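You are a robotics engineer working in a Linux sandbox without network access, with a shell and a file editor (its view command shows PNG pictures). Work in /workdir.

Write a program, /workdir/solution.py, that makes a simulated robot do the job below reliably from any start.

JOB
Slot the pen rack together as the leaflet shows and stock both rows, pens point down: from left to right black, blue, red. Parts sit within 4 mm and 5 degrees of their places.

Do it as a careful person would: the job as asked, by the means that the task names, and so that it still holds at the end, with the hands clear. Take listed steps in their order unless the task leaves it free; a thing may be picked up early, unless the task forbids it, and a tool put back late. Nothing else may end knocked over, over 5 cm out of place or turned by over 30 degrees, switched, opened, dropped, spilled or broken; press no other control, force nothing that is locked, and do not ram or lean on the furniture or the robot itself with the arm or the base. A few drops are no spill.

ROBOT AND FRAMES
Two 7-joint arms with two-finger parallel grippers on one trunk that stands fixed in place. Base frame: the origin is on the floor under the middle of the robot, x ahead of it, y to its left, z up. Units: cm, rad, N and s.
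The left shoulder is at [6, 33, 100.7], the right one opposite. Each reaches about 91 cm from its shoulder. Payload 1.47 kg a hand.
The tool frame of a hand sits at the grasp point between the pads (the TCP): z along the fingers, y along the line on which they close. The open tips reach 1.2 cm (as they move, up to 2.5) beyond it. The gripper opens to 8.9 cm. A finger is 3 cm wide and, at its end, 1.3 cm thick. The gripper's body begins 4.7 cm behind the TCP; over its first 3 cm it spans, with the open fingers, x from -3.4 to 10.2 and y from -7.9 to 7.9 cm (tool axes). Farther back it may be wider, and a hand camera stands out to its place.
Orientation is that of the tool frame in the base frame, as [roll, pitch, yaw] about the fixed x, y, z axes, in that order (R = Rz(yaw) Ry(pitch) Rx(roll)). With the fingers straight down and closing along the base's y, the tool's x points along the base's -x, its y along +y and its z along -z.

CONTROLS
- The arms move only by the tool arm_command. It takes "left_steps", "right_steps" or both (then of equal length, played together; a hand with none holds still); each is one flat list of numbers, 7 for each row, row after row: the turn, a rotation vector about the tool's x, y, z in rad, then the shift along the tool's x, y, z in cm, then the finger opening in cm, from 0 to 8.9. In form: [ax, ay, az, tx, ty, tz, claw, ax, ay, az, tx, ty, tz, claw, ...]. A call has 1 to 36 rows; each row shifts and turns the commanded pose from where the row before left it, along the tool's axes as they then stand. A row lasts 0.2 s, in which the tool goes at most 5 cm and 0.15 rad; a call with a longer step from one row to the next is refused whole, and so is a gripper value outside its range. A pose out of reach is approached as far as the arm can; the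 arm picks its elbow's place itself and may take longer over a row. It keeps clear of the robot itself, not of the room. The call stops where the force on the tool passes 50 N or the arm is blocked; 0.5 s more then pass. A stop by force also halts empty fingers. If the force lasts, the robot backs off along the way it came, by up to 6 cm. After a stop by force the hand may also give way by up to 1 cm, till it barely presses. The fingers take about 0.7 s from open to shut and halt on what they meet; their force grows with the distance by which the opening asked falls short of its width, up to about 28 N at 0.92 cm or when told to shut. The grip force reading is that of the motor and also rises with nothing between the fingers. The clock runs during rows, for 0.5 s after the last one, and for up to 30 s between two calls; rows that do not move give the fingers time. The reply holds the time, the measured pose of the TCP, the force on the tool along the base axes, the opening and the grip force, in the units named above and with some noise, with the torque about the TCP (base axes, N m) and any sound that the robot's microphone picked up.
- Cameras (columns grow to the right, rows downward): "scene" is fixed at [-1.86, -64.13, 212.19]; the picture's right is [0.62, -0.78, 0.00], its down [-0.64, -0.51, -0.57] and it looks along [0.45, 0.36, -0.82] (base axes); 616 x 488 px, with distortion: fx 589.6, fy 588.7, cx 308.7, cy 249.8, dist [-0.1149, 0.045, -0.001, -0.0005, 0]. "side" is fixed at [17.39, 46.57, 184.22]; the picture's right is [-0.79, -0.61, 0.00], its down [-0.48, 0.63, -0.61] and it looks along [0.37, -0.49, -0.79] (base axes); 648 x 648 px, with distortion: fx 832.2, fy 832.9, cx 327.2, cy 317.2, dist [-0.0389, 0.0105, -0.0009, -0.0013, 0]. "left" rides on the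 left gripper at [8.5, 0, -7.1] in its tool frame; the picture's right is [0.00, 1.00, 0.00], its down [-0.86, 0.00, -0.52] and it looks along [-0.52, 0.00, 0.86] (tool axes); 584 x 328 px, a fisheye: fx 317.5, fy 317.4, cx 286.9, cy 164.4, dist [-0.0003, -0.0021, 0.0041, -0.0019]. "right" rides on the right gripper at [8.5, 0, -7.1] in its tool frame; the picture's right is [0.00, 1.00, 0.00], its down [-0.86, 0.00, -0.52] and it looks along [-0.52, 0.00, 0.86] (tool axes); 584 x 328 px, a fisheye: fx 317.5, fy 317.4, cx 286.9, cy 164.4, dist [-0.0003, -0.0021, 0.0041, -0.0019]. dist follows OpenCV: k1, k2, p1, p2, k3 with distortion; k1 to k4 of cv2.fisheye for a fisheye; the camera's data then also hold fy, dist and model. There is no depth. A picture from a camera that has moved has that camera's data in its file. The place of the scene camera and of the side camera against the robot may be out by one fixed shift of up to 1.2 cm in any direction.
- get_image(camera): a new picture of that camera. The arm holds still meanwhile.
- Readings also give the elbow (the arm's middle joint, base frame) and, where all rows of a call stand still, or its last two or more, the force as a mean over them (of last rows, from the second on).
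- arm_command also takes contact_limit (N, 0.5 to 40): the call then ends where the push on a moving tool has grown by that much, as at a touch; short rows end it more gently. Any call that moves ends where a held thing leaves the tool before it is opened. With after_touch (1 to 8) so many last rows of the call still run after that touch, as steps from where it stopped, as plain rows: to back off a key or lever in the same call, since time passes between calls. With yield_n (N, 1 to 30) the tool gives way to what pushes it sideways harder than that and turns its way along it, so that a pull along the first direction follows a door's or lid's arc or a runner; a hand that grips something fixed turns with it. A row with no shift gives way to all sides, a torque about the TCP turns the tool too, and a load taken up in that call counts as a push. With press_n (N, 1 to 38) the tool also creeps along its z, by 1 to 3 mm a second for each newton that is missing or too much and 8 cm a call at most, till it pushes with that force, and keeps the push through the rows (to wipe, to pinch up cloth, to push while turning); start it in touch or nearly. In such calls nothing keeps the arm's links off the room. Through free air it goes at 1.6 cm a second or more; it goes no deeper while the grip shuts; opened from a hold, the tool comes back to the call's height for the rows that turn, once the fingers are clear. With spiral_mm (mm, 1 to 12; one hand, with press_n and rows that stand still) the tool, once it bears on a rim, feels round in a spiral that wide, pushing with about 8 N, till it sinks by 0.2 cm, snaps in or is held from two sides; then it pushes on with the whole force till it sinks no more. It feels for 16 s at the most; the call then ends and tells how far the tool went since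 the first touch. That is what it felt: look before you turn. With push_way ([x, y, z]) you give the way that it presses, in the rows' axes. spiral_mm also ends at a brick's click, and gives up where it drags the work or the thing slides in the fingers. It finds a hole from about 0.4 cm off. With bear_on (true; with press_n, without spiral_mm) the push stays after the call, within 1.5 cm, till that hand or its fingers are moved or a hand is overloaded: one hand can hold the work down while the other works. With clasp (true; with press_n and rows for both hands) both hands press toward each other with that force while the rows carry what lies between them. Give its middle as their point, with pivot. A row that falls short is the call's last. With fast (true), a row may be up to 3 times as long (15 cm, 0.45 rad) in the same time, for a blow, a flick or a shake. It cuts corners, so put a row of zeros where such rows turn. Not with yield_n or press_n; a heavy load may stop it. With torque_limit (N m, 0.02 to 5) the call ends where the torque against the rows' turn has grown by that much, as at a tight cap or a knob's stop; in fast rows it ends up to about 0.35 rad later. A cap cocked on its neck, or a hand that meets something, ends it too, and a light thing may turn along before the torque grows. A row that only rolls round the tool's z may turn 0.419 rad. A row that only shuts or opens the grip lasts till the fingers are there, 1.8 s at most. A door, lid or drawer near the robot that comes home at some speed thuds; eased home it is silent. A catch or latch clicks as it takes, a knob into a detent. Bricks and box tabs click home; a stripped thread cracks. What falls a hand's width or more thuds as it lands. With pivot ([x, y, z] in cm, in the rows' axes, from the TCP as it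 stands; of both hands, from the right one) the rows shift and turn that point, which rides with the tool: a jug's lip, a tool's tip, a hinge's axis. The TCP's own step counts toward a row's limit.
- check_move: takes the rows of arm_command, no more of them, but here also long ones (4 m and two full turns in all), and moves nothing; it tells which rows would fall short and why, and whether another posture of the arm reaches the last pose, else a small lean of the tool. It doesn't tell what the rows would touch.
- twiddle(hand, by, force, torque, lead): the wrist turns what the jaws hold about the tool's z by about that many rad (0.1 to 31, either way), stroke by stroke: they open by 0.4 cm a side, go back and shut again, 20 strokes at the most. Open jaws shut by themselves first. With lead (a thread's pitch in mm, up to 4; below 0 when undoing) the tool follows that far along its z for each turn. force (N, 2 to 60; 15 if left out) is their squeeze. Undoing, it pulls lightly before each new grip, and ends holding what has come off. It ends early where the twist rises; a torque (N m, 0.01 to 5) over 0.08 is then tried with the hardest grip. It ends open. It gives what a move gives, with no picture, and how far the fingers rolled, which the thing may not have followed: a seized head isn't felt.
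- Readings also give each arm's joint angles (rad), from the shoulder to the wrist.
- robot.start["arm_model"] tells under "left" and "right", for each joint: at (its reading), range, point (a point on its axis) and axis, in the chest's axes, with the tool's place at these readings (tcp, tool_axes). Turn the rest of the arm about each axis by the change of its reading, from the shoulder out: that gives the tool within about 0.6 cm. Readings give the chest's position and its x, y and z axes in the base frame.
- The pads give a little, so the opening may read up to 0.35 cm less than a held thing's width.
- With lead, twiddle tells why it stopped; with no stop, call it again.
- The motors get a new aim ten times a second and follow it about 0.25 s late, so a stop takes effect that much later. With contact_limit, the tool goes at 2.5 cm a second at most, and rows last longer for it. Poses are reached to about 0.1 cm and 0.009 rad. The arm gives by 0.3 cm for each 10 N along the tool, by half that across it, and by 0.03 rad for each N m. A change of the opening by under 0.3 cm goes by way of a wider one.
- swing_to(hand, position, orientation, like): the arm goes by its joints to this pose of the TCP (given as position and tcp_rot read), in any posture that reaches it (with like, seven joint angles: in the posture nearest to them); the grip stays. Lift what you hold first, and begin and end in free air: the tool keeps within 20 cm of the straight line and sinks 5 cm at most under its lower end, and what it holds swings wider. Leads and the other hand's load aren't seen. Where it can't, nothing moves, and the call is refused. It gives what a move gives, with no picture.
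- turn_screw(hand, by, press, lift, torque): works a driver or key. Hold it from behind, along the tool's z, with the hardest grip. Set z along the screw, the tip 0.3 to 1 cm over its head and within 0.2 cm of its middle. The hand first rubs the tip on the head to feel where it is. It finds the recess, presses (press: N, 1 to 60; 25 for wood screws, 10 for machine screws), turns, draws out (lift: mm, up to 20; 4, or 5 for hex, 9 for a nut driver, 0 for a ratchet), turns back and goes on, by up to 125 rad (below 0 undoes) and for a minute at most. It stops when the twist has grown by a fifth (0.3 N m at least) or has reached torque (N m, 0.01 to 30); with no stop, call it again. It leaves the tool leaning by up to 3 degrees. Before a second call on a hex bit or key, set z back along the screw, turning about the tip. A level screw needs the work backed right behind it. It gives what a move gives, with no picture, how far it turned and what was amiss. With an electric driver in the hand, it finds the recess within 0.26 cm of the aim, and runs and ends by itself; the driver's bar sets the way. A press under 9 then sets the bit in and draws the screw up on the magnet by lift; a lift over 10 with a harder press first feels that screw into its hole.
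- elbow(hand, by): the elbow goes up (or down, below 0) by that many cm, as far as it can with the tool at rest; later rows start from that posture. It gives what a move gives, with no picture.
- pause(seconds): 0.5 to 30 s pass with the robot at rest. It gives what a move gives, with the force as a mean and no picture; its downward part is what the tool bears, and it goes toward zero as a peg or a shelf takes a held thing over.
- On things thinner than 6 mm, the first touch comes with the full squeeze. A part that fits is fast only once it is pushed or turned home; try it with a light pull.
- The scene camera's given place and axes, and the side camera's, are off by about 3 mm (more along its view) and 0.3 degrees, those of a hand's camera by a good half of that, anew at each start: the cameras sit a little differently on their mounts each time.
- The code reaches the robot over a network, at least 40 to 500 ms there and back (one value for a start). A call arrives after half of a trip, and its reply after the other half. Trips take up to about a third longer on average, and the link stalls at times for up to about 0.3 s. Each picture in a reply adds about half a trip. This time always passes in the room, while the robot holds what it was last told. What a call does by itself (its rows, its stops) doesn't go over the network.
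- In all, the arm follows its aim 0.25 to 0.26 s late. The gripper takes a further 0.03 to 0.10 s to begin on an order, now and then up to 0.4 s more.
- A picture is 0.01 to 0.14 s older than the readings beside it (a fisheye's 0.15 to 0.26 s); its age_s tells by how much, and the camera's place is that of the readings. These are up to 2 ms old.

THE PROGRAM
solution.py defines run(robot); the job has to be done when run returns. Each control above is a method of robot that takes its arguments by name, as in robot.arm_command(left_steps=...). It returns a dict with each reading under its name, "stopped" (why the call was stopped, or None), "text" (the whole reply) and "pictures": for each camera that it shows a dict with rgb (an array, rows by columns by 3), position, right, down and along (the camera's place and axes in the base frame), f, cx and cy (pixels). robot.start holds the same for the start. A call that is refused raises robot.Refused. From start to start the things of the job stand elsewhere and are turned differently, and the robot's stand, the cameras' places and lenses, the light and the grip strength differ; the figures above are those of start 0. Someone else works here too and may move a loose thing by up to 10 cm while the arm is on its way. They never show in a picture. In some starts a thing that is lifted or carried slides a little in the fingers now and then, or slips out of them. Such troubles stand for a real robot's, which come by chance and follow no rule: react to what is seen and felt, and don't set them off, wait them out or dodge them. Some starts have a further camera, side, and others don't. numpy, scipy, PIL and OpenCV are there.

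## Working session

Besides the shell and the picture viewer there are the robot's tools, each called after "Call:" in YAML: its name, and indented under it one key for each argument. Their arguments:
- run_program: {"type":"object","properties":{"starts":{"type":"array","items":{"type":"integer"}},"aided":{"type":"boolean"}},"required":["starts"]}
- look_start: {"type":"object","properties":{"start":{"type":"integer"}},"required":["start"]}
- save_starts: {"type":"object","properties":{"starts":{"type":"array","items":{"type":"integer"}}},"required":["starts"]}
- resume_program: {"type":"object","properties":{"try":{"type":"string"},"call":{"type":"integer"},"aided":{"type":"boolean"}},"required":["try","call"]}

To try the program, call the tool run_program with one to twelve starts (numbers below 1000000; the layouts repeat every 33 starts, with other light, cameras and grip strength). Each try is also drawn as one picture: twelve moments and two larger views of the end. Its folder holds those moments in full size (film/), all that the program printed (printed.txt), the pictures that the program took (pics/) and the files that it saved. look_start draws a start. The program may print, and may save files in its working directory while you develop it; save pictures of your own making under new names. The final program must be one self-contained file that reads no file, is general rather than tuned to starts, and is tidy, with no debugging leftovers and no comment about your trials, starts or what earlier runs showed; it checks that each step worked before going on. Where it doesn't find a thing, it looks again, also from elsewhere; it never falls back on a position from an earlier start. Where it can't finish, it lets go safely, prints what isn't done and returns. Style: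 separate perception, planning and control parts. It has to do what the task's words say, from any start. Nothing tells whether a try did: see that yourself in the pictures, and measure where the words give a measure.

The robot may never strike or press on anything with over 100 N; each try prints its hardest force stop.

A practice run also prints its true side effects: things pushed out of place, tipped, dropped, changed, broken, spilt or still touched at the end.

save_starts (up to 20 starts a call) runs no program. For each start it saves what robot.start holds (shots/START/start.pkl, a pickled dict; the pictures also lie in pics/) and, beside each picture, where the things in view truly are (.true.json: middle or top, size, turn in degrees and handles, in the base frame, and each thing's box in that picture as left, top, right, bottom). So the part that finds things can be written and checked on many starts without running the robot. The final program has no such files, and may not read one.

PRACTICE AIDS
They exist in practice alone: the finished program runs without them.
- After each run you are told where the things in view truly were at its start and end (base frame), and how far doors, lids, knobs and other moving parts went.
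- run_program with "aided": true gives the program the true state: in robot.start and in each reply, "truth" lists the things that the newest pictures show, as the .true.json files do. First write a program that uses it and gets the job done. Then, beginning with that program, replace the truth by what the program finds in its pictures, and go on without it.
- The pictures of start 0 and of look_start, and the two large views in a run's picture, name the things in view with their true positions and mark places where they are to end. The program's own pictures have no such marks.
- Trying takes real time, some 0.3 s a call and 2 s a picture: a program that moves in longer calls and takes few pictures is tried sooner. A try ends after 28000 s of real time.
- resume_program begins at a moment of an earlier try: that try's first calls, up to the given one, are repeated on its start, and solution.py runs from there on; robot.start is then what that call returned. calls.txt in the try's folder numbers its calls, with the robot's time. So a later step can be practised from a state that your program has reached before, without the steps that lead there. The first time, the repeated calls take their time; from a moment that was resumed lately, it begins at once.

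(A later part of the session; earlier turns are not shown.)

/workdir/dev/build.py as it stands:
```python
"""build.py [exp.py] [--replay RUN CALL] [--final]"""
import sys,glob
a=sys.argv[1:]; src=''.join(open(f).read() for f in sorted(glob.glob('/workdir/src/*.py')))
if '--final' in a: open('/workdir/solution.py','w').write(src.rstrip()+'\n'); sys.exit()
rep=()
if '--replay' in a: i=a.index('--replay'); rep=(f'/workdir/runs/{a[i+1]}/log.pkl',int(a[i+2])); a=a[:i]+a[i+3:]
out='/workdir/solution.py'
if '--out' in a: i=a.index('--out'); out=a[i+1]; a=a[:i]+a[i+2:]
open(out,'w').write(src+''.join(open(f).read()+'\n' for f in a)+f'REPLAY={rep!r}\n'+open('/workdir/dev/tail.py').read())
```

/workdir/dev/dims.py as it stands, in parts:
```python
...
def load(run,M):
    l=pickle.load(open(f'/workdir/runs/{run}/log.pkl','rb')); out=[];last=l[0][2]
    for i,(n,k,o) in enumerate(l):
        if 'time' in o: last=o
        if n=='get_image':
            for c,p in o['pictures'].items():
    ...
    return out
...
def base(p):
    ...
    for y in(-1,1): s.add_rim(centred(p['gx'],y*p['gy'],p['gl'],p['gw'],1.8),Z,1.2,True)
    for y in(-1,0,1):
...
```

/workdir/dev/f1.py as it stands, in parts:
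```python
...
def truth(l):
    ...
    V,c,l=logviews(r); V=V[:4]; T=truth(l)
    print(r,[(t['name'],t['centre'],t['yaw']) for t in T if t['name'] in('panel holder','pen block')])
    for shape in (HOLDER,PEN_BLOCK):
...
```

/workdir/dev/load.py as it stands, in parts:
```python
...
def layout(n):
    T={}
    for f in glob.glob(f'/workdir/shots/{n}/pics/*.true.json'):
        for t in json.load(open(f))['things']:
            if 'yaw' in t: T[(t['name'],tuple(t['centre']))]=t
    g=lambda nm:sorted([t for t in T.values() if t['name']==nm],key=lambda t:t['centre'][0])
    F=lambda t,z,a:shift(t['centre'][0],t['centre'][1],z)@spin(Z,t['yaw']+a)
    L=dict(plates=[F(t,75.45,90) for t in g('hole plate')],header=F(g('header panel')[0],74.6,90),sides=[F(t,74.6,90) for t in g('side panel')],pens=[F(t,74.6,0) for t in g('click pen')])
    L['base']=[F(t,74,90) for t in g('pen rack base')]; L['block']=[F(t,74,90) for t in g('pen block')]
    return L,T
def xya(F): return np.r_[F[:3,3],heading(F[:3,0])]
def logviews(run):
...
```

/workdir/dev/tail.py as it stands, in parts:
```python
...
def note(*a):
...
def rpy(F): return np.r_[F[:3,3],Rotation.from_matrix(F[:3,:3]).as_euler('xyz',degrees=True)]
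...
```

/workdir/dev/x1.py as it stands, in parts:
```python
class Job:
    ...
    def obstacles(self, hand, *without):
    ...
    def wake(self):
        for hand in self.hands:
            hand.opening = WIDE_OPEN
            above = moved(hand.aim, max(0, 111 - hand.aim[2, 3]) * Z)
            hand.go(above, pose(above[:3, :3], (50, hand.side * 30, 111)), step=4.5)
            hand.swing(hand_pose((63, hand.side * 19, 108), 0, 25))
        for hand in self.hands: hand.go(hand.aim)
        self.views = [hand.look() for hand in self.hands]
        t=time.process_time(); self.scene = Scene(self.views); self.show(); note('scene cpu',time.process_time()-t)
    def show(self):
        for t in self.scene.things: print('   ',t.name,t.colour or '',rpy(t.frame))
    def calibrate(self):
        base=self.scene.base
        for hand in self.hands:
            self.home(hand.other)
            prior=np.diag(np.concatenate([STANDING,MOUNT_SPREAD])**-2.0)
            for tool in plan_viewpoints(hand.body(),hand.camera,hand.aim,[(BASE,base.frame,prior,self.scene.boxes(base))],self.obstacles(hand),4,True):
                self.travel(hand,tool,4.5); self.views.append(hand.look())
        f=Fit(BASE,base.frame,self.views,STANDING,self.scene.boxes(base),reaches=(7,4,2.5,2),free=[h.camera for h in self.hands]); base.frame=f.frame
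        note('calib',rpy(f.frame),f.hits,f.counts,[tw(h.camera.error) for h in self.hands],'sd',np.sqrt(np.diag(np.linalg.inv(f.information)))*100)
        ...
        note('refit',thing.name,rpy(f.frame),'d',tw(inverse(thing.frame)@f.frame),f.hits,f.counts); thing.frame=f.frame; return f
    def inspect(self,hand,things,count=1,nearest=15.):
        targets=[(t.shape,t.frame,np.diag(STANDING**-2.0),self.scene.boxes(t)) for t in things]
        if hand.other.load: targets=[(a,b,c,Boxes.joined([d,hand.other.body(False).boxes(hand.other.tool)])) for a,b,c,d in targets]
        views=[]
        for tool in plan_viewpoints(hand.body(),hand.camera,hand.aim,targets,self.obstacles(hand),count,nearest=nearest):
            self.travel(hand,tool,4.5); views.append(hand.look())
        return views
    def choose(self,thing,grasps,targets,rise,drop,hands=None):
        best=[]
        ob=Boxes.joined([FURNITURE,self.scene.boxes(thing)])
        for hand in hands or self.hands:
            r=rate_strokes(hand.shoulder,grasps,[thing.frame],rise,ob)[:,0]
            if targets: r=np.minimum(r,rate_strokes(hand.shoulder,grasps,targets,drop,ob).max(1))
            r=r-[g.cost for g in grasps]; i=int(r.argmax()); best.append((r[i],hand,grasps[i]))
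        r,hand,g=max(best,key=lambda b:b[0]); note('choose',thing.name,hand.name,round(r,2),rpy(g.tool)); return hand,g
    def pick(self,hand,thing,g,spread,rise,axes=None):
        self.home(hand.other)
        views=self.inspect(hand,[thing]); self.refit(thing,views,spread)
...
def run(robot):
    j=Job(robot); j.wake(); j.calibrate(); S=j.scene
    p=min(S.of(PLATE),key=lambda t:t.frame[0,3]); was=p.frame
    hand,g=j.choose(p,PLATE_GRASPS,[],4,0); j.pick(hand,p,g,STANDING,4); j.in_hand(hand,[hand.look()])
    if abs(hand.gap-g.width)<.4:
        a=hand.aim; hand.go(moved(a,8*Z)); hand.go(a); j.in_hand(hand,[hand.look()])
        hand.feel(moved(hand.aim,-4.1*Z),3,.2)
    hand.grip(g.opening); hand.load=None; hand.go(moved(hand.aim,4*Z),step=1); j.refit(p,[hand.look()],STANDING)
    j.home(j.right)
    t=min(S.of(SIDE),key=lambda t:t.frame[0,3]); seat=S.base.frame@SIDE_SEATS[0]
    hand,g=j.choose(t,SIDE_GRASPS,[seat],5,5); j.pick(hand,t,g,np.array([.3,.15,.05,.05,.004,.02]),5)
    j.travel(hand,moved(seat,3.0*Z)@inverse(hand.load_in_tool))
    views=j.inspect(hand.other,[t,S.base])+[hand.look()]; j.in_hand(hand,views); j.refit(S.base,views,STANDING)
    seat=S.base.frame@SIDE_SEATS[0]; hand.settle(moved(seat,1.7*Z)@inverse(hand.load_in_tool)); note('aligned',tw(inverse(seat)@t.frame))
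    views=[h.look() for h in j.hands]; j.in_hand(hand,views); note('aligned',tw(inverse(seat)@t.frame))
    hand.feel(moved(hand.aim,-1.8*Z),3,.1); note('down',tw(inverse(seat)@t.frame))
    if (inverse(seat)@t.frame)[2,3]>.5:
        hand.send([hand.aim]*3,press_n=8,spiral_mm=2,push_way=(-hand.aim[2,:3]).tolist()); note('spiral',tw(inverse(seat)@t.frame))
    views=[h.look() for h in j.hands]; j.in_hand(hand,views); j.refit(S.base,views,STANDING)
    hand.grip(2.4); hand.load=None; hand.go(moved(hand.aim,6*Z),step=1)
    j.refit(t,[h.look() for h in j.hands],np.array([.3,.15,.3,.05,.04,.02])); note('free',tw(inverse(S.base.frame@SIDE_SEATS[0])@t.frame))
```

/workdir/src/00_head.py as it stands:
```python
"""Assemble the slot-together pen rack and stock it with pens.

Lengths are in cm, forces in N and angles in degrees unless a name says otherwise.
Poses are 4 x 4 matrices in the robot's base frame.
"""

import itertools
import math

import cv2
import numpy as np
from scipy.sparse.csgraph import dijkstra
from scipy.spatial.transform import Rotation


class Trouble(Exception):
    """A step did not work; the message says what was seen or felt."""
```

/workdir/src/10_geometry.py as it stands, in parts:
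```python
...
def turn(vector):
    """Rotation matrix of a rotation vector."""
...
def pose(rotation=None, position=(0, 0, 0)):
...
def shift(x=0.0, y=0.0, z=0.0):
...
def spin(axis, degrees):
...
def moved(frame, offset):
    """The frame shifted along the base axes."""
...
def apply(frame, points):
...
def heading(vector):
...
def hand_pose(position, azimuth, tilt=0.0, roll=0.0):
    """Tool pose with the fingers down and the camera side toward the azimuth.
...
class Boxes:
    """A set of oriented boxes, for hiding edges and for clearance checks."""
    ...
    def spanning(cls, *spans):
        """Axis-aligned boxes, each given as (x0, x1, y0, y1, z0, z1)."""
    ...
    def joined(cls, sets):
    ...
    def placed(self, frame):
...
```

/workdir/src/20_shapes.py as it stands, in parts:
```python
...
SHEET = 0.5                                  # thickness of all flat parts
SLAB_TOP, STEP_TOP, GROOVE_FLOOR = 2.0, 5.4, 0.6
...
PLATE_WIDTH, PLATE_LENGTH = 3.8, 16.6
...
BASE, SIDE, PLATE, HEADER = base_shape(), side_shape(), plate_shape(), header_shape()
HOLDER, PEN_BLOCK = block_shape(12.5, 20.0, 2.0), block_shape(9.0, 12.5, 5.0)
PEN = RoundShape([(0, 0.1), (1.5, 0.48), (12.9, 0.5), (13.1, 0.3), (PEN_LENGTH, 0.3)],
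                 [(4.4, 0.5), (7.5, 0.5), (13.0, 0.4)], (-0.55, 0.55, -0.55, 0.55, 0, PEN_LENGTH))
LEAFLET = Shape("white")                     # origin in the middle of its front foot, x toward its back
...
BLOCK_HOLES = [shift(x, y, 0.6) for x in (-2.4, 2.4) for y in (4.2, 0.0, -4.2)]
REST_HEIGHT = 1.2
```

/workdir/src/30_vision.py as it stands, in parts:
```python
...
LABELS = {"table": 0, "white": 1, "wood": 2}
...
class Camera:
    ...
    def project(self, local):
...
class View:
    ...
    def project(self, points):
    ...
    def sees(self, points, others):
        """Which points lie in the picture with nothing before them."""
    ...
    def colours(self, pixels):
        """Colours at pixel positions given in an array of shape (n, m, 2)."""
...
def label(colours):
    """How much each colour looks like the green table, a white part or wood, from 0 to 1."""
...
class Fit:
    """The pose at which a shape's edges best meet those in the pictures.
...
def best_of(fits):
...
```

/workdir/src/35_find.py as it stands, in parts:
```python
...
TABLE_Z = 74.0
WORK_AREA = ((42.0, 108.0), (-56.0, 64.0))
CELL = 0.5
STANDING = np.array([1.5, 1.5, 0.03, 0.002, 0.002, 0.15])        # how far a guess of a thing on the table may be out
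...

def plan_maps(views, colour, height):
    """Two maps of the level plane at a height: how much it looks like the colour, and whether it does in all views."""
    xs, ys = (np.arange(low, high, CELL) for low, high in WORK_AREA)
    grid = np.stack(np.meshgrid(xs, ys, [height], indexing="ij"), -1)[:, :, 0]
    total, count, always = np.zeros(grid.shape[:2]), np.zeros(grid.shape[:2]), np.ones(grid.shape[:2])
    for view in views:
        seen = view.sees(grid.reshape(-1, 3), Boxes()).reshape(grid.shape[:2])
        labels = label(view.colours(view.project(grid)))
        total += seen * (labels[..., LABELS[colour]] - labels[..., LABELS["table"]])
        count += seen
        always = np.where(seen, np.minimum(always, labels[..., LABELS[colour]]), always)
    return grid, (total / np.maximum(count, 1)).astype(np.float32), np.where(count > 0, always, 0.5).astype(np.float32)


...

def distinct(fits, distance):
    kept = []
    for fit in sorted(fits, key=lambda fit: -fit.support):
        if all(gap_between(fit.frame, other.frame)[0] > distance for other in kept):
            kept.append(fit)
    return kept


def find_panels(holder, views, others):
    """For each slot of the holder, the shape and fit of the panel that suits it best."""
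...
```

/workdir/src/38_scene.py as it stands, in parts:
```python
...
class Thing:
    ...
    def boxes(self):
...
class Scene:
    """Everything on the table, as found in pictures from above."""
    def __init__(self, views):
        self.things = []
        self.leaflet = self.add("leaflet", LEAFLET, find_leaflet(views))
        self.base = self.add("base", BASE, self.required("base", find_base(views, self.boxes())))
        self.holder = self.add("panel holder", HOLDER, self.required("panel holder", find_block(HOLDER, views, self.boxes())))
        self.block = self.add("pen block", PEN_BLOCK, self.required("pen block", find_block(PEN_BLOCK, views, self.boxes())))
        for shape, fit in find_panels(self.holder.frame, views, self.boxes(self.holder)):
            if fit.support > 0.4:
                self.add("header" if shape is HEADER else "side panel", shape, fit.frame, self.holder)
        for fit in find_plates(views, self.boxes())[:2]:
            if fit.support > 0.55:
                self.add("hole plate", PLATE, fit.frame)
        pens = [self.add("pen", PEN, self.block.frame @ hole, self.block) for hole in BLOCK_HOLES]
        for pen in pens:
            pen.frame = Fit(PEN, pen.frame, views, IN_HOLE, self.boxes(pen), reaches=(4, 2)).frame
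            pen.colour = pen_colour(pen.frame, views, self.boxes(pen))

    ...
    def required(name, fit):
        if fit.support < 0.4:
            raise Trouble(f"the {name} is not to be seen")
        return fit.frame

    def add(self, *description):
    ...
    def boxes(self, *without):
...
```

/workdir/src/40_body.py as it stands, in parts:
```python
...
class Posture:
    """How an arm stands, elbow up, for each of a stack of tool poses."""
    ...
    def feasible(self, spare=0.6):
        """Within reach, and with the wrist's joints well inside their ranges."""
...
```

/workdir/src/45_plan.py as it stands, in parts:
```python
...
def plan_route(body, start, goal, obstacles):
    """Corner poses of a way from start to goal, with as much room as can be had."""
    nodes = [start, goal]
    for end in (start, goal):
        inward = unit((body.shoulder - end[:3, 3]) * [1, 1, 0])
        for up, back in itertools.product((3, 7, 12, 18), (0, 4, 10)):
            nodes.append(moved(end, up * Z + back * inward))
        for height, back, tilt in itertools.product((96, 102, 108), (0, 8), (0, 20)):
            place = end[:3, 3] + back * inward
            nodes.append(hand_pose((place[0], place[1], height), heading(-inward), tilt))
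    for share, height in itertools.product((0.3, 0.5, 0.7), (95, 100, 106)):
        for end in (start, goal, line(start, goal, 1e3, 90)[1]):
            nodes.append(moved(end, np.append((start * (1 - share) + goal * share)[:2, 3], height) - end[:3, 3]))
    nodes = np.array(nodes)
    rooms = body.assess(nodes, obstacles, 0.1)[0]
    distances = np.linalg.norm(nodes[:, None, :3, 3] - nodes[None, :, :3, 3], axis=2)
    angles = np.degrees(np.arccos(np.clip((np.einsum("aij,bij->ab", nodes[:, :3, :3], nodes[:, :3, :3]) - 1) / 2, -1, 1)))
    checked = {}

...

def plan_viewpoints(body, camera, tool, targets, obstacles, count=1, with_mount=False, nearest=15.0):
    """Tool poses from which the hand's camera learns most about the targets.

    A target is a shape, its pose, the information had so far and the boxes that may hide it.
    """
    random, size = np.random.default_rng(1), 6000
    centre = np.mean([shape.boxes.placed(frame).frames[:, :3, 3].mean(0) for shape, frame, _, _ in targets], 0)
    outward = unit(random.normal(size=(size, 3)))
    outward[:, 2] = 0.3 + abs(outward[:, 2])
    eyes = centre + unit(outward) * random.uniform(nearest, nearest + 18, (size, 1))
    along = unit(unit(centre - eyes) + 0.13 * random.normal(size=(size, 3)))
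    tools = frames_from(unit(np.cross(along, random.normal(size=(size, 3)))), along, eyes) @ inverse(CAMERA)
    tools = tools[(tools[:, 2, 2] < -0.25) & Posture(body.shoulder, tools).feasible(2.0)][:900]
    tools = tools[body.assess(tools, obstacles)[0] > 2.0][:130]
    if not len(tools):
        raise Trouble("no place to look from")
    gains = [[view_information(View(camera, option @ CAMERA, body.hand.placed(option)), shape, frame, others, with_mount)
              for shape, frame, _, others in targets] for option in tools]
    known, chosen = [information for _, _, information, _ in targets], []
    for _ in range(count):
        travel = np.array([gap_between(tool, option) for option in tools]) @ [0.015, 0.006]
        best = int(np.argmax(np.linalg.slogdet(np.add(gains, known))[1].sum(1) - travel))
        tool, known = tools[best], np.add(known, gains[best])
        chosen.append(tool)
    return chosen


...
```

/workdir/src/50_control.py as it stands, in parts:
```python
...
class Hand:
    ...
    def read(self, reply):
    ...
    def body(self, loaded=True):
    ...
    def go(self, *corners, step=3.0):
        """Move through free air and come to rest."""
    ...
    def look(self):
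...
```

View /workdir/v/a.png

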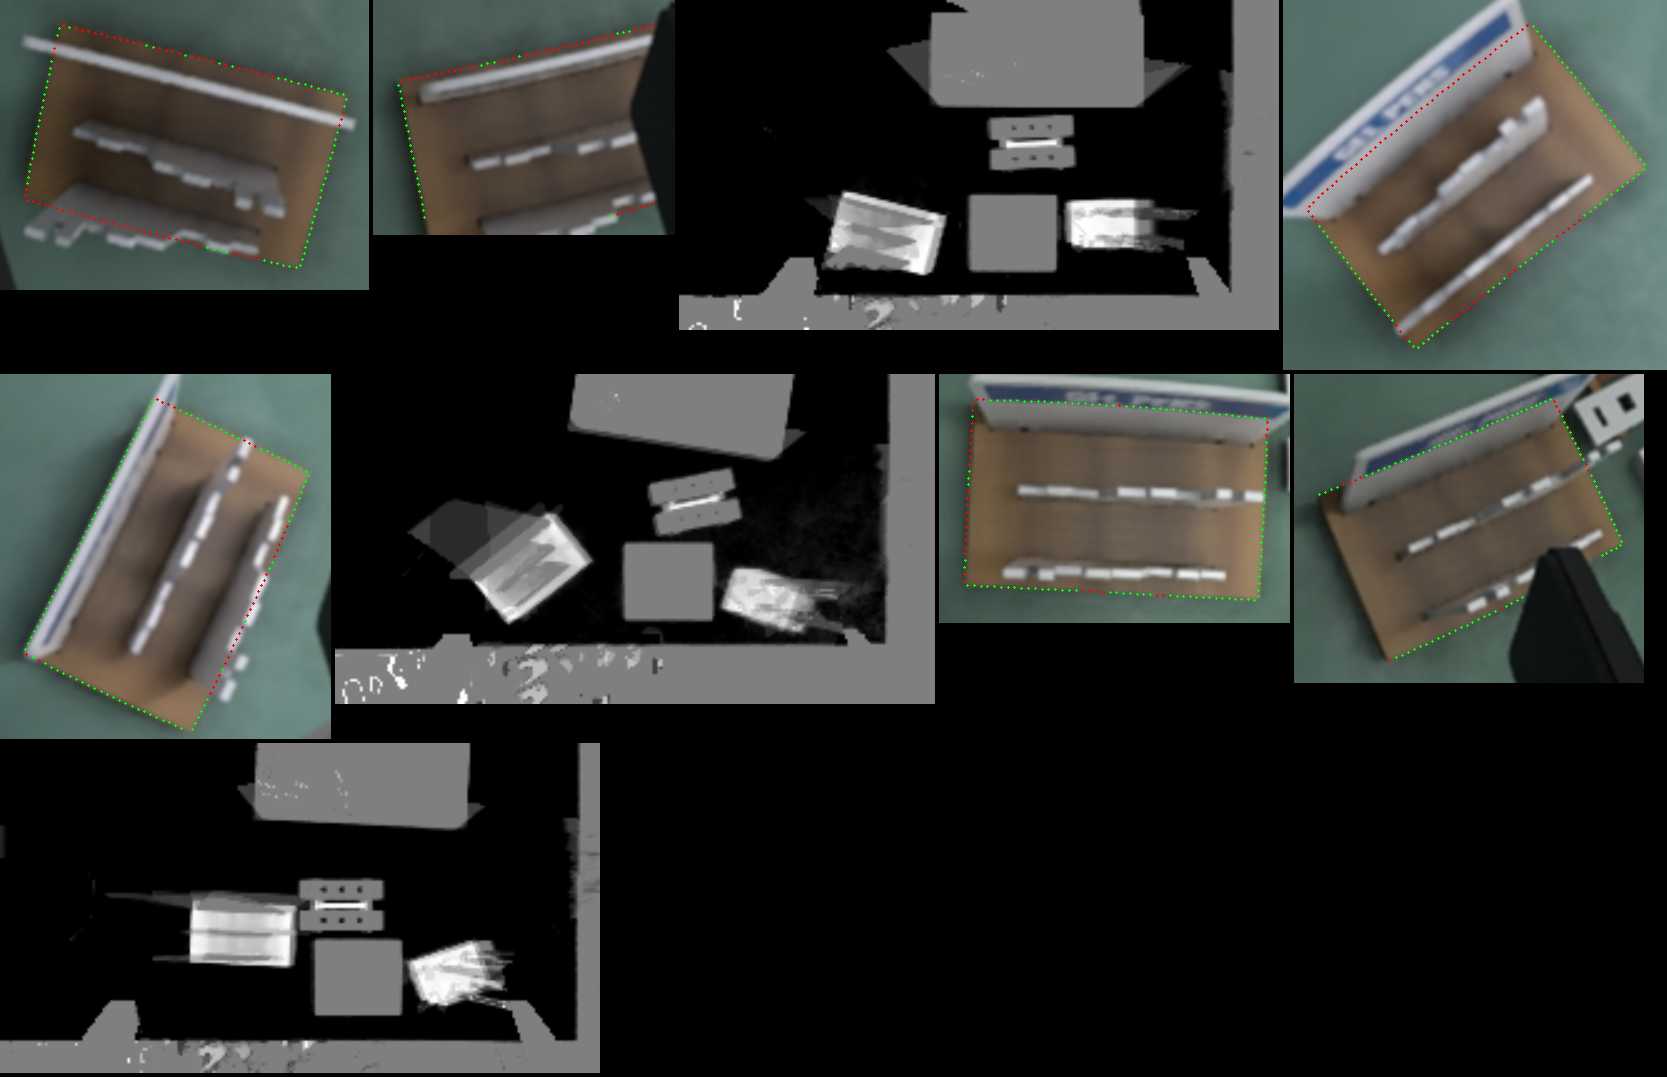

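```bash
cd /workdir && python3 - <<'E'
s=open('src/35_find.py').read()
a=s.index('def plan_maps'); b=s.index('def distinct')
s=s[:a]+'''def plan_grid(height):
    xs, ys = (np.arange(low, high, CELL) for low, high in WORK_AREA)
    return np.stack(np.meshgrid(xs, ys, [height], indexing="ij"), -1)[:, :, 0]


def plan_maps(views, colour, height, others):
    """Two maps of the level plane at a height: how much it looks like the colour, and whether it does in all views."""
    grid = plan_grid(height)
    total, count, always = np.zeros(grid.shape[:2]), np.zeros(grid.shape[:2]), np.ones(grid.shape[:2])
    for view in views:
        seen = view.sees(grid.reshape(-1, 3), others).reshape(grid.shape[:2])
        labels = label(view.colours(view.project(grid)))
        total += seen * (labels[..., LABELS[colour]] - labels[..., LABELS["table"]] * (colour != "table"))
        count += seen
        always = np.where(seen, np.minimum(always, labels[..., LABELS[colour]]), always)
    return (total / np.maximum(count, 1)).astype(np.float32), np.where(count > 0, always, 0.2).astype(np.float32)


def spot(views, others, colour, depth, width, height, count, yaws=range(-90, 90, 4), open_back=False):
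    """Likely places, best first, of a level rectangle of one colour with something else around it."""
    grid, (alike, always) = plan_grid(height), plan_maps(views, colour, height, others)
    span = int((math.hypot(depth, width) / 2 + 2.5) / CELL)
    offsets = np.stack(np.meshgrid(*[np.arange(-span, span + 1) * CELL] * 2, [0], indexing="ij"), -1)[:, :, 0]
    scores = []
    for yaw in yaws:
        local = offsets @ spin(Z, yaw)[:3, :3]
        outside = np.maximum(abs(local[..., 0]) - depth / 2, abs(local[..., 1]) - width / 2)
        inside = np.clip(0.5 - outside / CELL, 0, 1).astype(np.float32)
        ring = ((outside > 0.3) & (outside < 1.8) & ~(open_back & (local[..., 0] > depth / 2))).astype(np.float32)
        scores.append(cv2.filter2D(alike, -1, inside / inside.sum()) - 1.5 * cv2.filter2D(always, -1, ring / ring.sum()))
    best, which, places = np.max(scores, 0), np.argmax(scores, 0), []
    while len(places) < count and best.max() > 0.15:
        at = np.unravel_index(best.argmax(), best.shape)
        places.append(shift(grid[at][0], grid[at][1], TABLE_Z) @ spin(Z, yaws[which[at]]))
        if DEBUG: print('      spot',colour,depth,xya(places[-1]),round(float(best[at]),2))
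        best[np.linalg.norm(grid - grid[at], axis=2) < 3.0] = -np.inf
    return places


def find_base(views, others):
    guesses = spot(views, Boxes(), "white", 15.1, 17.0, TABLE_Z + SLAB_TOP, 2)
    return best_of(Fit(BASE, guess @ spin(Z, yaw), views, STANDING, others, reaches=(9, 5, 3, 2))
                   for guess in guesses for yaw in (0, 90, 180, 270))


def find_block(shape, contents, views, others):
    """The panel holder or the pen block; contents is the room that what stands in it may fill."""
    depth, width, height = 2 * shape.boxes.halves[0]
    return best_of(Fit(shape, guess, views, STANDING, Boxes.joined([others, contents.placed(guess)]), reaches=(7, 4, 2.5, 2))
                   for guess in spot(views, others, "wood", depth, width, TABLE_Z + height, 2))


def find_plates(views, others, heights=(REST_HEIGHT,)):
    """Fits of a hole plate lying level, best first, each at another place."""
    fits = [Fit(PLATE, moved(guess, (height + SHEET / 2) * Z), views, STANDING, others, reaches=(7, 4, 2.5, 2))
            for height in heights for guess in spot(views, others, "white", PLATE_WIDTH, PLATE_LENGTH, TABLE_Z + height + SHEET, 6)]
    return distinct(fits, 3.0)


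def find_leaflet(views, others):
    """Rough pose of the leaflet, from the pale strip where it meets the table."""
    places = spot(views, others, "white", 4.0, 42.0, TABLE_Z, 1, range(-46, 47, 2), open_back=True)
    return places[0] @ shift(-2.0, 0, 0) if places else None


'''+s[b:]
open('src/35_find.py','w').write(s)
s=open('src/00_head.py').read()
s=s.replace("class Trouble","DEBUG = False\n\n\nclass Trouble")
open('src/00_head.py','w').write(s)
s=open('src/20_shapes.py').read()
s=s.replace("REST_HEIGHT = 1.2\n","""HOLDER_ROOM = Boxes.spanning(*[(x - 0.6, x + 0.6, -end, end, 2, 13) for x, end in ((-4.5, 6.6), (0, 6.6), (4.5, 8.9))])
BLOCK_ROOM = Boxes.joined(PEN.boxes.placed(hole) for hole in BLOCK_HOLES)
REST_HEIGHT = 1.2
""")
open('src/20_shapes.py','w').write(s)
s=open('src/38_scene.py').read()
a=s.index('        self.leaflet ='); b=s.index('        for fit in find_plates')
s=s[:a]+'''        self.base = self.add("base", BASE, self.required("base", find_base(views, self.boxes())))
        self.base.frame = Fit(BASE, self.base.frame, views, STANDING, reaches=(4, 2.5, 2), free=list({view.camera: 0 for view in views})).frame
        self.holder = self.add("panel holder", HOLDER, self.required("panel holder", find_block(HOLDER, HOLDER_ROOM, views, self.boxes())))
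        for shape, fit in find_panels(self.holder.frame, views, self.boxes(self.holder)):
            if DEBUG: print('      panel',shape is HEADER,fit.hits,fit.counts,round(fit.support,2))
            if fit.support > 0.4:
                self.add("header" if shape is HEADER else "side panel", shape, fit.frame, self.holder)
        self.block = self.add("pen block", PEN_BLOCK, self.required("pen block", find_block(PEN_BLOCK, BLOCK_ROOM, views, self.boxes())))
        self.leaflet = self.add("leaflet", LEAFLET, find_leaflet(views, self.boxes()))
'''+s[b:]
s=s.replace("        for fit in find_plates(views, self.boxes())[:2]:\n","        for fit in find_plates(views, self.boxes())[:2]:\n            if DEBUG: print('      plate',fit.hits,fit.counts,round(fit.support,2))\n")
s=s.replace("        if fit.support < 0.4:\n","        if DEBUG: print('     ',name,fit.hits,fit.counts,round(fit.support,2))\n        if fit is None or fit.support < 0.4:\n")
open('src/38_scene.py','w').write(s)
E
cat > dev/f2.py <<'E'
__name__='x'
exec(open('/workdir/dev/f1.py').read())
runs=sys.argv[1:] or sorted(os.path.basename(p) for p in glob.glob('runs/009*'))
DEBUG=len(runs)<3
for r in runs:
    V,c,l=logviews(r); V=V[:4]; T=truth(l); t=time.process_time()
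    try: S=Scene(V)
    except Exception as e: print(r,'FAIL',repr(e)); continue
    s=f'{r} cpu {time.process_time()-t:.1f} leaflet {xya(S.leaflet.frame)[[0,1,3]]} '
    names={'base':'pen rack base','header':'header panel','pen':'click pen'}
    for th in S.things:
        if th.name=='leaflet': continue
        mid={'side panel':6.2,'header':6.25,'pen':7.1,'base':2.7,'panel holder':1,'pen block':2.5}.get(th.name,0)
        p=apply(th.frame,(0,0,mid)); C=[t for t in T if t['name']==names.get(th.name,th.name)]
        d=min([np.linalg.norm(p-t['centre']) for t in C],default=-1)
        s+=f" {th.name.split()[-1][:3]}{(th.colour or '')[:3]} {d:.2f}"
    print(s)
E
python3 dev/f2.py 009_start24; python3 dev/f2.py
```

```text
      spot white 15.1 [66.5 -3.  74.   2. ] 0.96
      spot white 15.1 [68.5 27.  74.  38. ] 0.6
      base [134 125 166 188] [331 284 360 308] 0.48
      spot wood 12.5 [68.5 24.5 74.  38. ] 0.31
      panel holder [69 72 90 71] [85 94 97 79] 0.84
      panel False [92 53 39 35] [95 57 43 41] 0.91
      panel False [46 38 65 62] [ 52  54 101  82] 0.72
      panel True [77 24 82 41] [113  25  92  43] 0.81
      spot wood 9.0 [ 63.  -21.5  74.  -18. ] 0.5
      spot wood 9.0 [ 63.5 -18.5  74.  -14. ] 0.43
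      pen block [61 69 77 22] [73 78 89 27] 0.84
      spot white 4.0 [ 96.5  -5.   74.  -10. ] 0.94
      spot white 3.8 [79. -9. 74. 10.] 0.88
      spot white 3.8 [85.  -7.5 74.  10. ] 0.87
      spot white 3.8 [ 84.5 -55.5  74.   -2. ] 0.62
      spot white 3.8 [ 81.5 -55.   74.  -22. ] 0.56
      spot white 3.8 [ 89.5 -56.   74.   -2. ] 0.51
      spot white 3.8 [ 79.5 -52.5  74.   42. ] 0.5
      plate [139  90 188 142] [142  90 196 142] 0.97
      plate [196 149 190 141] [200 149 200 142] 0.97
009_start24 cpu 13.9 leaflet [ 94.53  -4.65 -10.  ]  bas 0.10 hol 0.15 pan 0.18 pan 0.25 hea 0.24 blo 0.10 pla 0.17 pla 0.18 penred 0.26 penbla 0.15 penblu 0.05 penblu 0.18 penred 0.22 penbla 0.19
009_start0 cpu 13.2 leaflet [ 96.5 -26.5   0. ]  bas 0.12 hol 0.11 pan 0.09 pan 0.26 hea 0.09 blo 0.10 pla 0.09 pla 0.11 penred 0.10 pen 0.20 penblu 0.28 penblu 0.28 pen 0.11 pen 0.04
009_start10 cpu 12.7 leaflet [96.5 -9.   0. ]  bas 0.07 hol 0.06 pan 0.04 pan 0.45 hea 0.10 blo 0.08 pla 0.08 pla 0.10 penred 0.25 pen 0.23 penblu 0.16 penblu 0.20 penred 0.25 penbla 0.28
009_start11 cpu 13.0 leaflet [ 97.5  -17.93  -2.  ]  bas 0.08 hol 0.04 pan 0.07 pan 0.37 hea 0.10 blo 0.11 pla 0.17 pla 0.21 penred 0.17 penbla 0.14 pen 0.18 penblu 0.30 penred 0.31 pen 0.17
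009_start13 cpu 14.7 leaflet [87.  -8.5  0. ]  bas 0.06 hol 0.08 pan 0.11 pan 0.16 hea 0.03 blo 0.07 pla 0.12 pla 0.09 penred 0.25 penbla 0.10 penblu 0.12 penblu 0.16 pen 0.27 pen 0.29
009_start16 cpu 13.0 leaflet [92.5  -8.93 -2.  ]  bas 0.16 hol 0.11 pan 0.06 pan 0.10 hea 0.11 blo 0.15 pla 0.14 pla 0.16 penred 0.17 pen 0.29 penblu 0.36 penblu 0.21 penred 0.36 penbla 0.15
009_start2 cpu 12.8 leaflet [ 86.   -12.07   2.  ]  bas 0.22 hol 0.19 pan 0.40 pan 0.25 hea 0.14 blo 0.12 pla 0.18 pla 0.11 penred 0.27 penbla 0.27 penblu 0.32 penblu 0.30 penred 0.18 penbla 0.25
009_start20 cpu 12.7 leaflet [91.51  0.79  6.  ]  bas 0.24 hol 0.09 pan 0.15 pan 0.18 hea 0.25 blo 0.12 pla 0.19 pla 0.15 penred 0.32 penbla 0.32 penblu 0.38 penblu 0.30 penred 0.36 penbla 0.35
009_start24 cpu 13.3 leaflet [ 94.53  -4.65 -10.  ]  bas 0.10 hol 0.15 pan 0.18 pan 0.25 hea 0.24 blo 0.10 pla 0.17 pla 0.18 penred 0.26 penbla 0.15 penblu 0.05 penblu 0.18 penred 0.22 penbla 0.19
009_start29 cpu 13.6 leaflet [94.   -6.36 -4.  ]  bas 0.05 hol 0.63 pan 0.07 pan 0.06 hea 0.78 blo 0.05 pla 0.15 pla 0.14 penred 0.27 penbla 0.18 penblu 0.06 penblu 0.16 penred 0.18 penbla 0.22
009_start31 cpu 12.6 leaflet [ 89.01 -11.71   6.  ]  bas 0.02 hol 0.05 pan 0.08 pan 0.18 hea 0.08 blo 0.09 pla 0.12 pla 0.10 penred 0.07 pen 0.22 penblu 0.15 penblu 0.18 penred 0.35 penbla 0.11
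009_start4 cpu 12.8 leaflet [ 96.   -12.64   4.  ]  bas 0.26 hol 0.20 pan 0.16 pan 0.30 hea 0.16 blo 0.23 pla 0.28 pla 0.31 penred 0.35 penbla 0.18 penblu 0.34 penblu 0.40 penred 0.32 penbla 0.38
009_start6 cpu 13.2 leaflet [96.   -1.36 -4.  ]  bas 0.16 hol 0.21 pan 0.23 pan 0.30 hea 0.21 blo 0.11 pla 0.21 pla 0.23 penred 0.28 penbla 0.35 penblu 0.20 penblu 0.25 penred 0.28 penbla 0.45
```

```bash
cd /workdir && python3 - <<'E'
s=open('src/45_plan.py').read()
old=s[s.index("        for height, back, tilt in itertools.product((96, 102, 108)"):s.index("    for share, height in")]
new='''        for height, back, swivel in itertools.product((97, 106), (0, 8), (-110, -55, 0, 55, 110)):
            place = end[:3, 3] + back * inward
            lean = pose(turn(math.radians(15) * np.cross(inward, Z)))
            nodes.append(shift(place[0], place[1], height) @ lean @ hand_pose((0, 0, 0), heading(-inward) + swivel))
'''
s=s.replace(old,new)
s=s.replace("lean = pose(turn(math.radians(15) * np.cross(inward, Z)))","lean = spin(np.cross(Z, inward), 15)")
s=s.replace("    tools = tools[(tools[:, 2, 2] < -0.25) & Posture(body.shoulder, tools).feasible(2.0)][:900]\n",
"    posture = Posture(body.shoulder, tools)\n    easy = posture.feasible(2.0) & (abs(posture.roll) < 2.3) & (abs(posture.twist) < 1.6)\n    tools = tools[easy & (tools[:, 2, 2] < -0.25) & (tools[:, 2, 3] > lowest)][:900]\n")
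s=s.replace("with_mount=False, nearest=15.0):","with_mount=False, nearest=15.0, lowest=91.0):")
open('src/45_plan.py','w').write(s)
s=open('dev/x1.py').read()
s=s.replace("        self.views = [hand.look() for hand in self.hands]\n","""        self.views = [hand.look() for hand in self.hands]
        for hand in self.hands: hand.go(hand_pose((68,hand.side*31,108),-hand.side*25,48),step=4.5)
        self.views += [hand.look() for hand in self.hands]
""")
s=s.replace("print('   ',t.name","note('   ',t.name")
s=s.replace("self.obstacles(hand),4,True)","self.obstacles(hand),3,True)")
s=s.replace("count=1,nearest=15.):","count=1,nearest=15.,lowest=91.):").replace("count,nearest=nearest)","count,nearest=nearest,lowest=lowest)")
s=s.replace("note('choose',thing.name,hand.name,round(r,2),rpy(g.tool)); return hand,g","note('choose',thing.name,hand.name,round(r,2),rpy(g.tool))\n        if r==-np.inf: raise Trouble('no grasp')\n        return hand,g")
s=s.replace("j.inspect(hand.other,[t,S.base])","j.inspect(hand.other,[t,S.base],lowest=80)")
open('dev/x1.py','w').write(s)
E
python3 - <<'E'
exec(open('/workdir/dev/load.py').read())
inward=np.array([-1.,0,0]); print((spin(np.cross(Z,inward),15)@hand_pose((0,0,0),0))[:3,2])
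E
python3 dev/build.py dev/x1.py
```

```text
[ 0.26 -0.   -0.97]
```

Call:
run_program:
  starts: [1,13,20]
  aided: true

```text
start 1: the program ran to its end; ended at 63 s after 22 calls; force stops 0; side effects: none; picture: runs/010_start1/film.png
truly, at the start (base frame, cm): side panel middle [57.1, 26.6, 80.8], turned 0.0 degrees; hole plate middle [72.9, -3.1, 75.4], turned -94.0 degrees; side panel middle [61.6, 26.6, 80.8], turned -180.0 degrees; hole plate middle [79.1, -3.5, 75.4], turned -94.0 degrees; header panel middle [66.5, 26.6, 80.8], turned -90.0 degrees; click pen middle [57.8, -13.7, 81.7], turned -115.0 degrees; click pen middle [56.2, -17.5, 81.7], turned -45.0 degrees; click pen middle [54.5, -21.1, 81.7], turned 25.0 degrees; click pen middle [62.2, -15.5, 81.7], turned 95.0 degrees; click pen middle [60.3, -19.4, 81.7], turned 165.0 degrees; click pen middle [58.6, -23.3, 81.7], turned -125.0 degrees; panel holder middle [61.6, 26.6, 75.0], turned -90.0 degrees; pen rack base middle [61.0, 2.0, 76.7], turned -90.0 degrees
truly, at the end (base frame, cm): side panel middle [57.1, 26.6, 80.8], turned 0.0 degrees; hole plate middle [72.9, -3.1, 75.4], turned -94.0 degrees; side panel middle [61.6, 26.6, 80.8], turned -180.0 degrees; hole plate middle [79.1, -3.5, 75.4], turned -94.0 degrees; header panel middle [66.5, 26.6, 80.8], turned -90.0 degrees; click pen middle [57.8, -13.7, 81.7], turned -115.0 degrees; click pen middle [56.2, -17.5, 81.7], turned -45.0 degrees; click pen middle [54.5, -21.1, 81.7], turned 25.0 degrees; click pen middle [62.2, -15.5, 81.7], turned 95.0 degrees; click pen middle [60.3, -19.4, 81.7], turned 165.0 degrees; click pen middle [58.6, -23.3, 81.7], turned -125.0 degrees; pen rack base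 middle [61.0, 2.0, 76.7], turned -90.0 degrees; plate rest middle [76.0, -3.3, 74.6], turned -94.0 degrees; pen block middle [58.3, -18.4, 76.5], turned -115.0 degrees; panel holder middle [61.6, 26.6, 75.0], turned -90.0 degrees; leaflet middle [95.8, -6.4, 87.3], turned -86.0 degrees
nd.body(), hand.aim, goal, self.obstacles(hand)); t=time.process_time()-t
                             ~~~~~~~~~~^^^^^^^^^^^^^^^^^^^^^^^^^^^^^^^^^^^^^^^^^^^^^^^^^^^
  File "solution.py", line 877, in plan_route
    raise Trouble("no free way for the arm")
<run_path>.Trouble: no free way for the arm

start 13: the program ran to its end; ended at 142 s after 79 calls; force stops 0; side effects: rack plate is still touched; picture: runs/010_start13/film.png
truly, at the start (base frame, cm): side panel middle [56.5, 24.1, 80.8], turned -14.0 degrees; hole plate middle [76.0, -7.0, 75.4], turned -88.0 degrees; side panel middle [60.9, 23.0, 80.8], turned 166.0 degrees; hole plate middle [82.2, -6.7, 75.4], turned -88.0 degrees; header panel middle [65.6, 21.8, 80.8], turned -104.0 degrees; click pen middle [60.6, -17.1, 81.7], turned -88.0 degrees; click pen middle [60.8, -21.2, 81.7], turned -18.0 degrees; click pen middle [60.9, -25.3, 81.7], turned 52.0 degrees; click pen middle [65.3, -16.7, 81.7], turned 122.0 degrees; click pen middle [65.4, -21.1, 81.7], turned -168.0 degrees; click pen middle [65.6, -25.4, 81.7], turned -98.0 degrees; arm sleeve pack middle [33.0, 65.0, 97.6]; arm sleeve pack middle [17.0, 65.0, 98.1], turned -1.0 degrees; date bag middle [31.0, 65.6, 65.4], turned 3.0 degrees; pen block middle [63.1, -21.1, 76.5], turned -88.0 degrees; pen rack base middle [61.0, -3.0, 76.7], turned -90.0 degrees
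truly, at the end (base frame, cm): side panel middle [60.9, 3.6, 80.8], turned -90.0 degrees; hole plate middle [62.4, -10.9, 92.3], turned -175.0 degrees; side panel middle [60.9, 23.0, 80.8], turned 166.0 degrees; hole plate middle [82.2, -6.7, 75.4], turned -88.0 degrees; header panel middle [65.6, 21.8, 80.8], turned -104.0 degrees; click pen middle [60.6, -17.1, 81.7], turned -88.0 degrees; click pen middle [60.8, -21.2, 81.7], turned -18.0 degrees; click pen middle [60.9, -25.3, 81.7], turned 52.0 degrees; click pen middle [65.3, -16.7, 81.7], turned 122.0 degrees; click pen middle [65.4, -21.1, 81.7], turned -168.0 degrees; click pen middle [65.6, -25.4, 81.7], turned -98.0 degrees; pen rack base middle [60.9, -3.0, 76.7], turned -90.0 degrees; pen block middle [63.1, -21.1, 76.5], turned -88.0 degrees; panel holder middle [60.9, 23.0, 75.0], turned -104.0 degrees; plate rest middle [79.1, -6.9, 74.6], turned -88.0 degrees; leaflet middle [96.5, -8.2, 87.3], turned -90.0 degrees

start 20: the program ran to its end; ended at 125 s after 64 calls; force stops 0; side effects: none; picture: runs/010_start20/film.png
truly, at the start (base frame, cm): side panel middle [55.6, 27.6, 80.8], turned 2.0 degrees; hole plate middle [76.0, 9.8, 75.4], turned -102.0 degrees; side panel middle [60.1, 27.7, 80.8], turned -178.0 degrees; hole plate middle [82.0, 8.5, 75.4], turned -102.0 degrees; header panel middle [65.0, 27.9, 80.8], turned -88.0 degrees; click pen middle [65.2, -9.6, 81.7], turned -81.0 degrees; click pen middle [66.0, -13.6, 81.7], turned -11.0 degrees; click pen middle [66.6, -17.6, 81.7], turned 59.0 degrees; click pen middle [69.9, -8.6, 81.7], turned 129.0 degrees; click pen middle [70.5, -12.9, 81.7], turned -161.0 degrees; click pen middle [71.3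, -17.1, 81.7], turned -91.0 degrees; panel holder middle [60.1, 27.7, 75.0], turned -88.0 degrees; pen rack base middle [61.0, 7.0, 76.7], turned -90.0 degrees
truly, at the end (base frame, cm): side panel middle [55.7, 27.8, 80.8], turned 2.0 degrees; hole plate middle [57.9, 32.9, 76.2], turned -88.0 degrees; side panel middle [60.9, 27.8, 80.8], turned -178.0 degrees; hole plate middle [82.0, 8.5, 75.4], turned -102.0 degrees; header panel middle [65.4, 28.0, 80.8], turned -88.0 degrees; click pen middle [65.2, -9.6, 81.7], turned -81.0 degrees; click pen middle [66.0, -13.6, 81.7], turned -11.0 degrees; click pen middle [66.6, -17.6, 81.7], turned 59.0 degrees; click pen middle [69.9, -8.6, 81.7], turned 129.0 degrees; click pen middle [70.5, -12.9, 81.7], turned -161.0 degrees; click pen middle [71.3, -17.1, 81.7], turned -91.0 degrees; panel holder middle [60.3, 27.8, 75.0], turned -88.0 degrees; pen rack base middle [61.0, 7.0, 76.7], turned -90.0 degrees; plate rest middle [79.0, 9.2, 74.6], turned -102.0 degrees; pen block middle [68.2, -13.2, 76.5], turned -81.0 degrees
lifted',hand.gap,hand.force)
    ~~~~~~~^^^^^^^^^^^^^^^^^^^^^^^^^^^^^^^^
  File "solution.py", line 1035, in go
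    raise Trouble(f"the {self.name} arm {stopped}")
<run_path>.Trouble: the left arm stopped in row 5 (left hand): the held thing left the tool; the commanded pose is now the measured one
```

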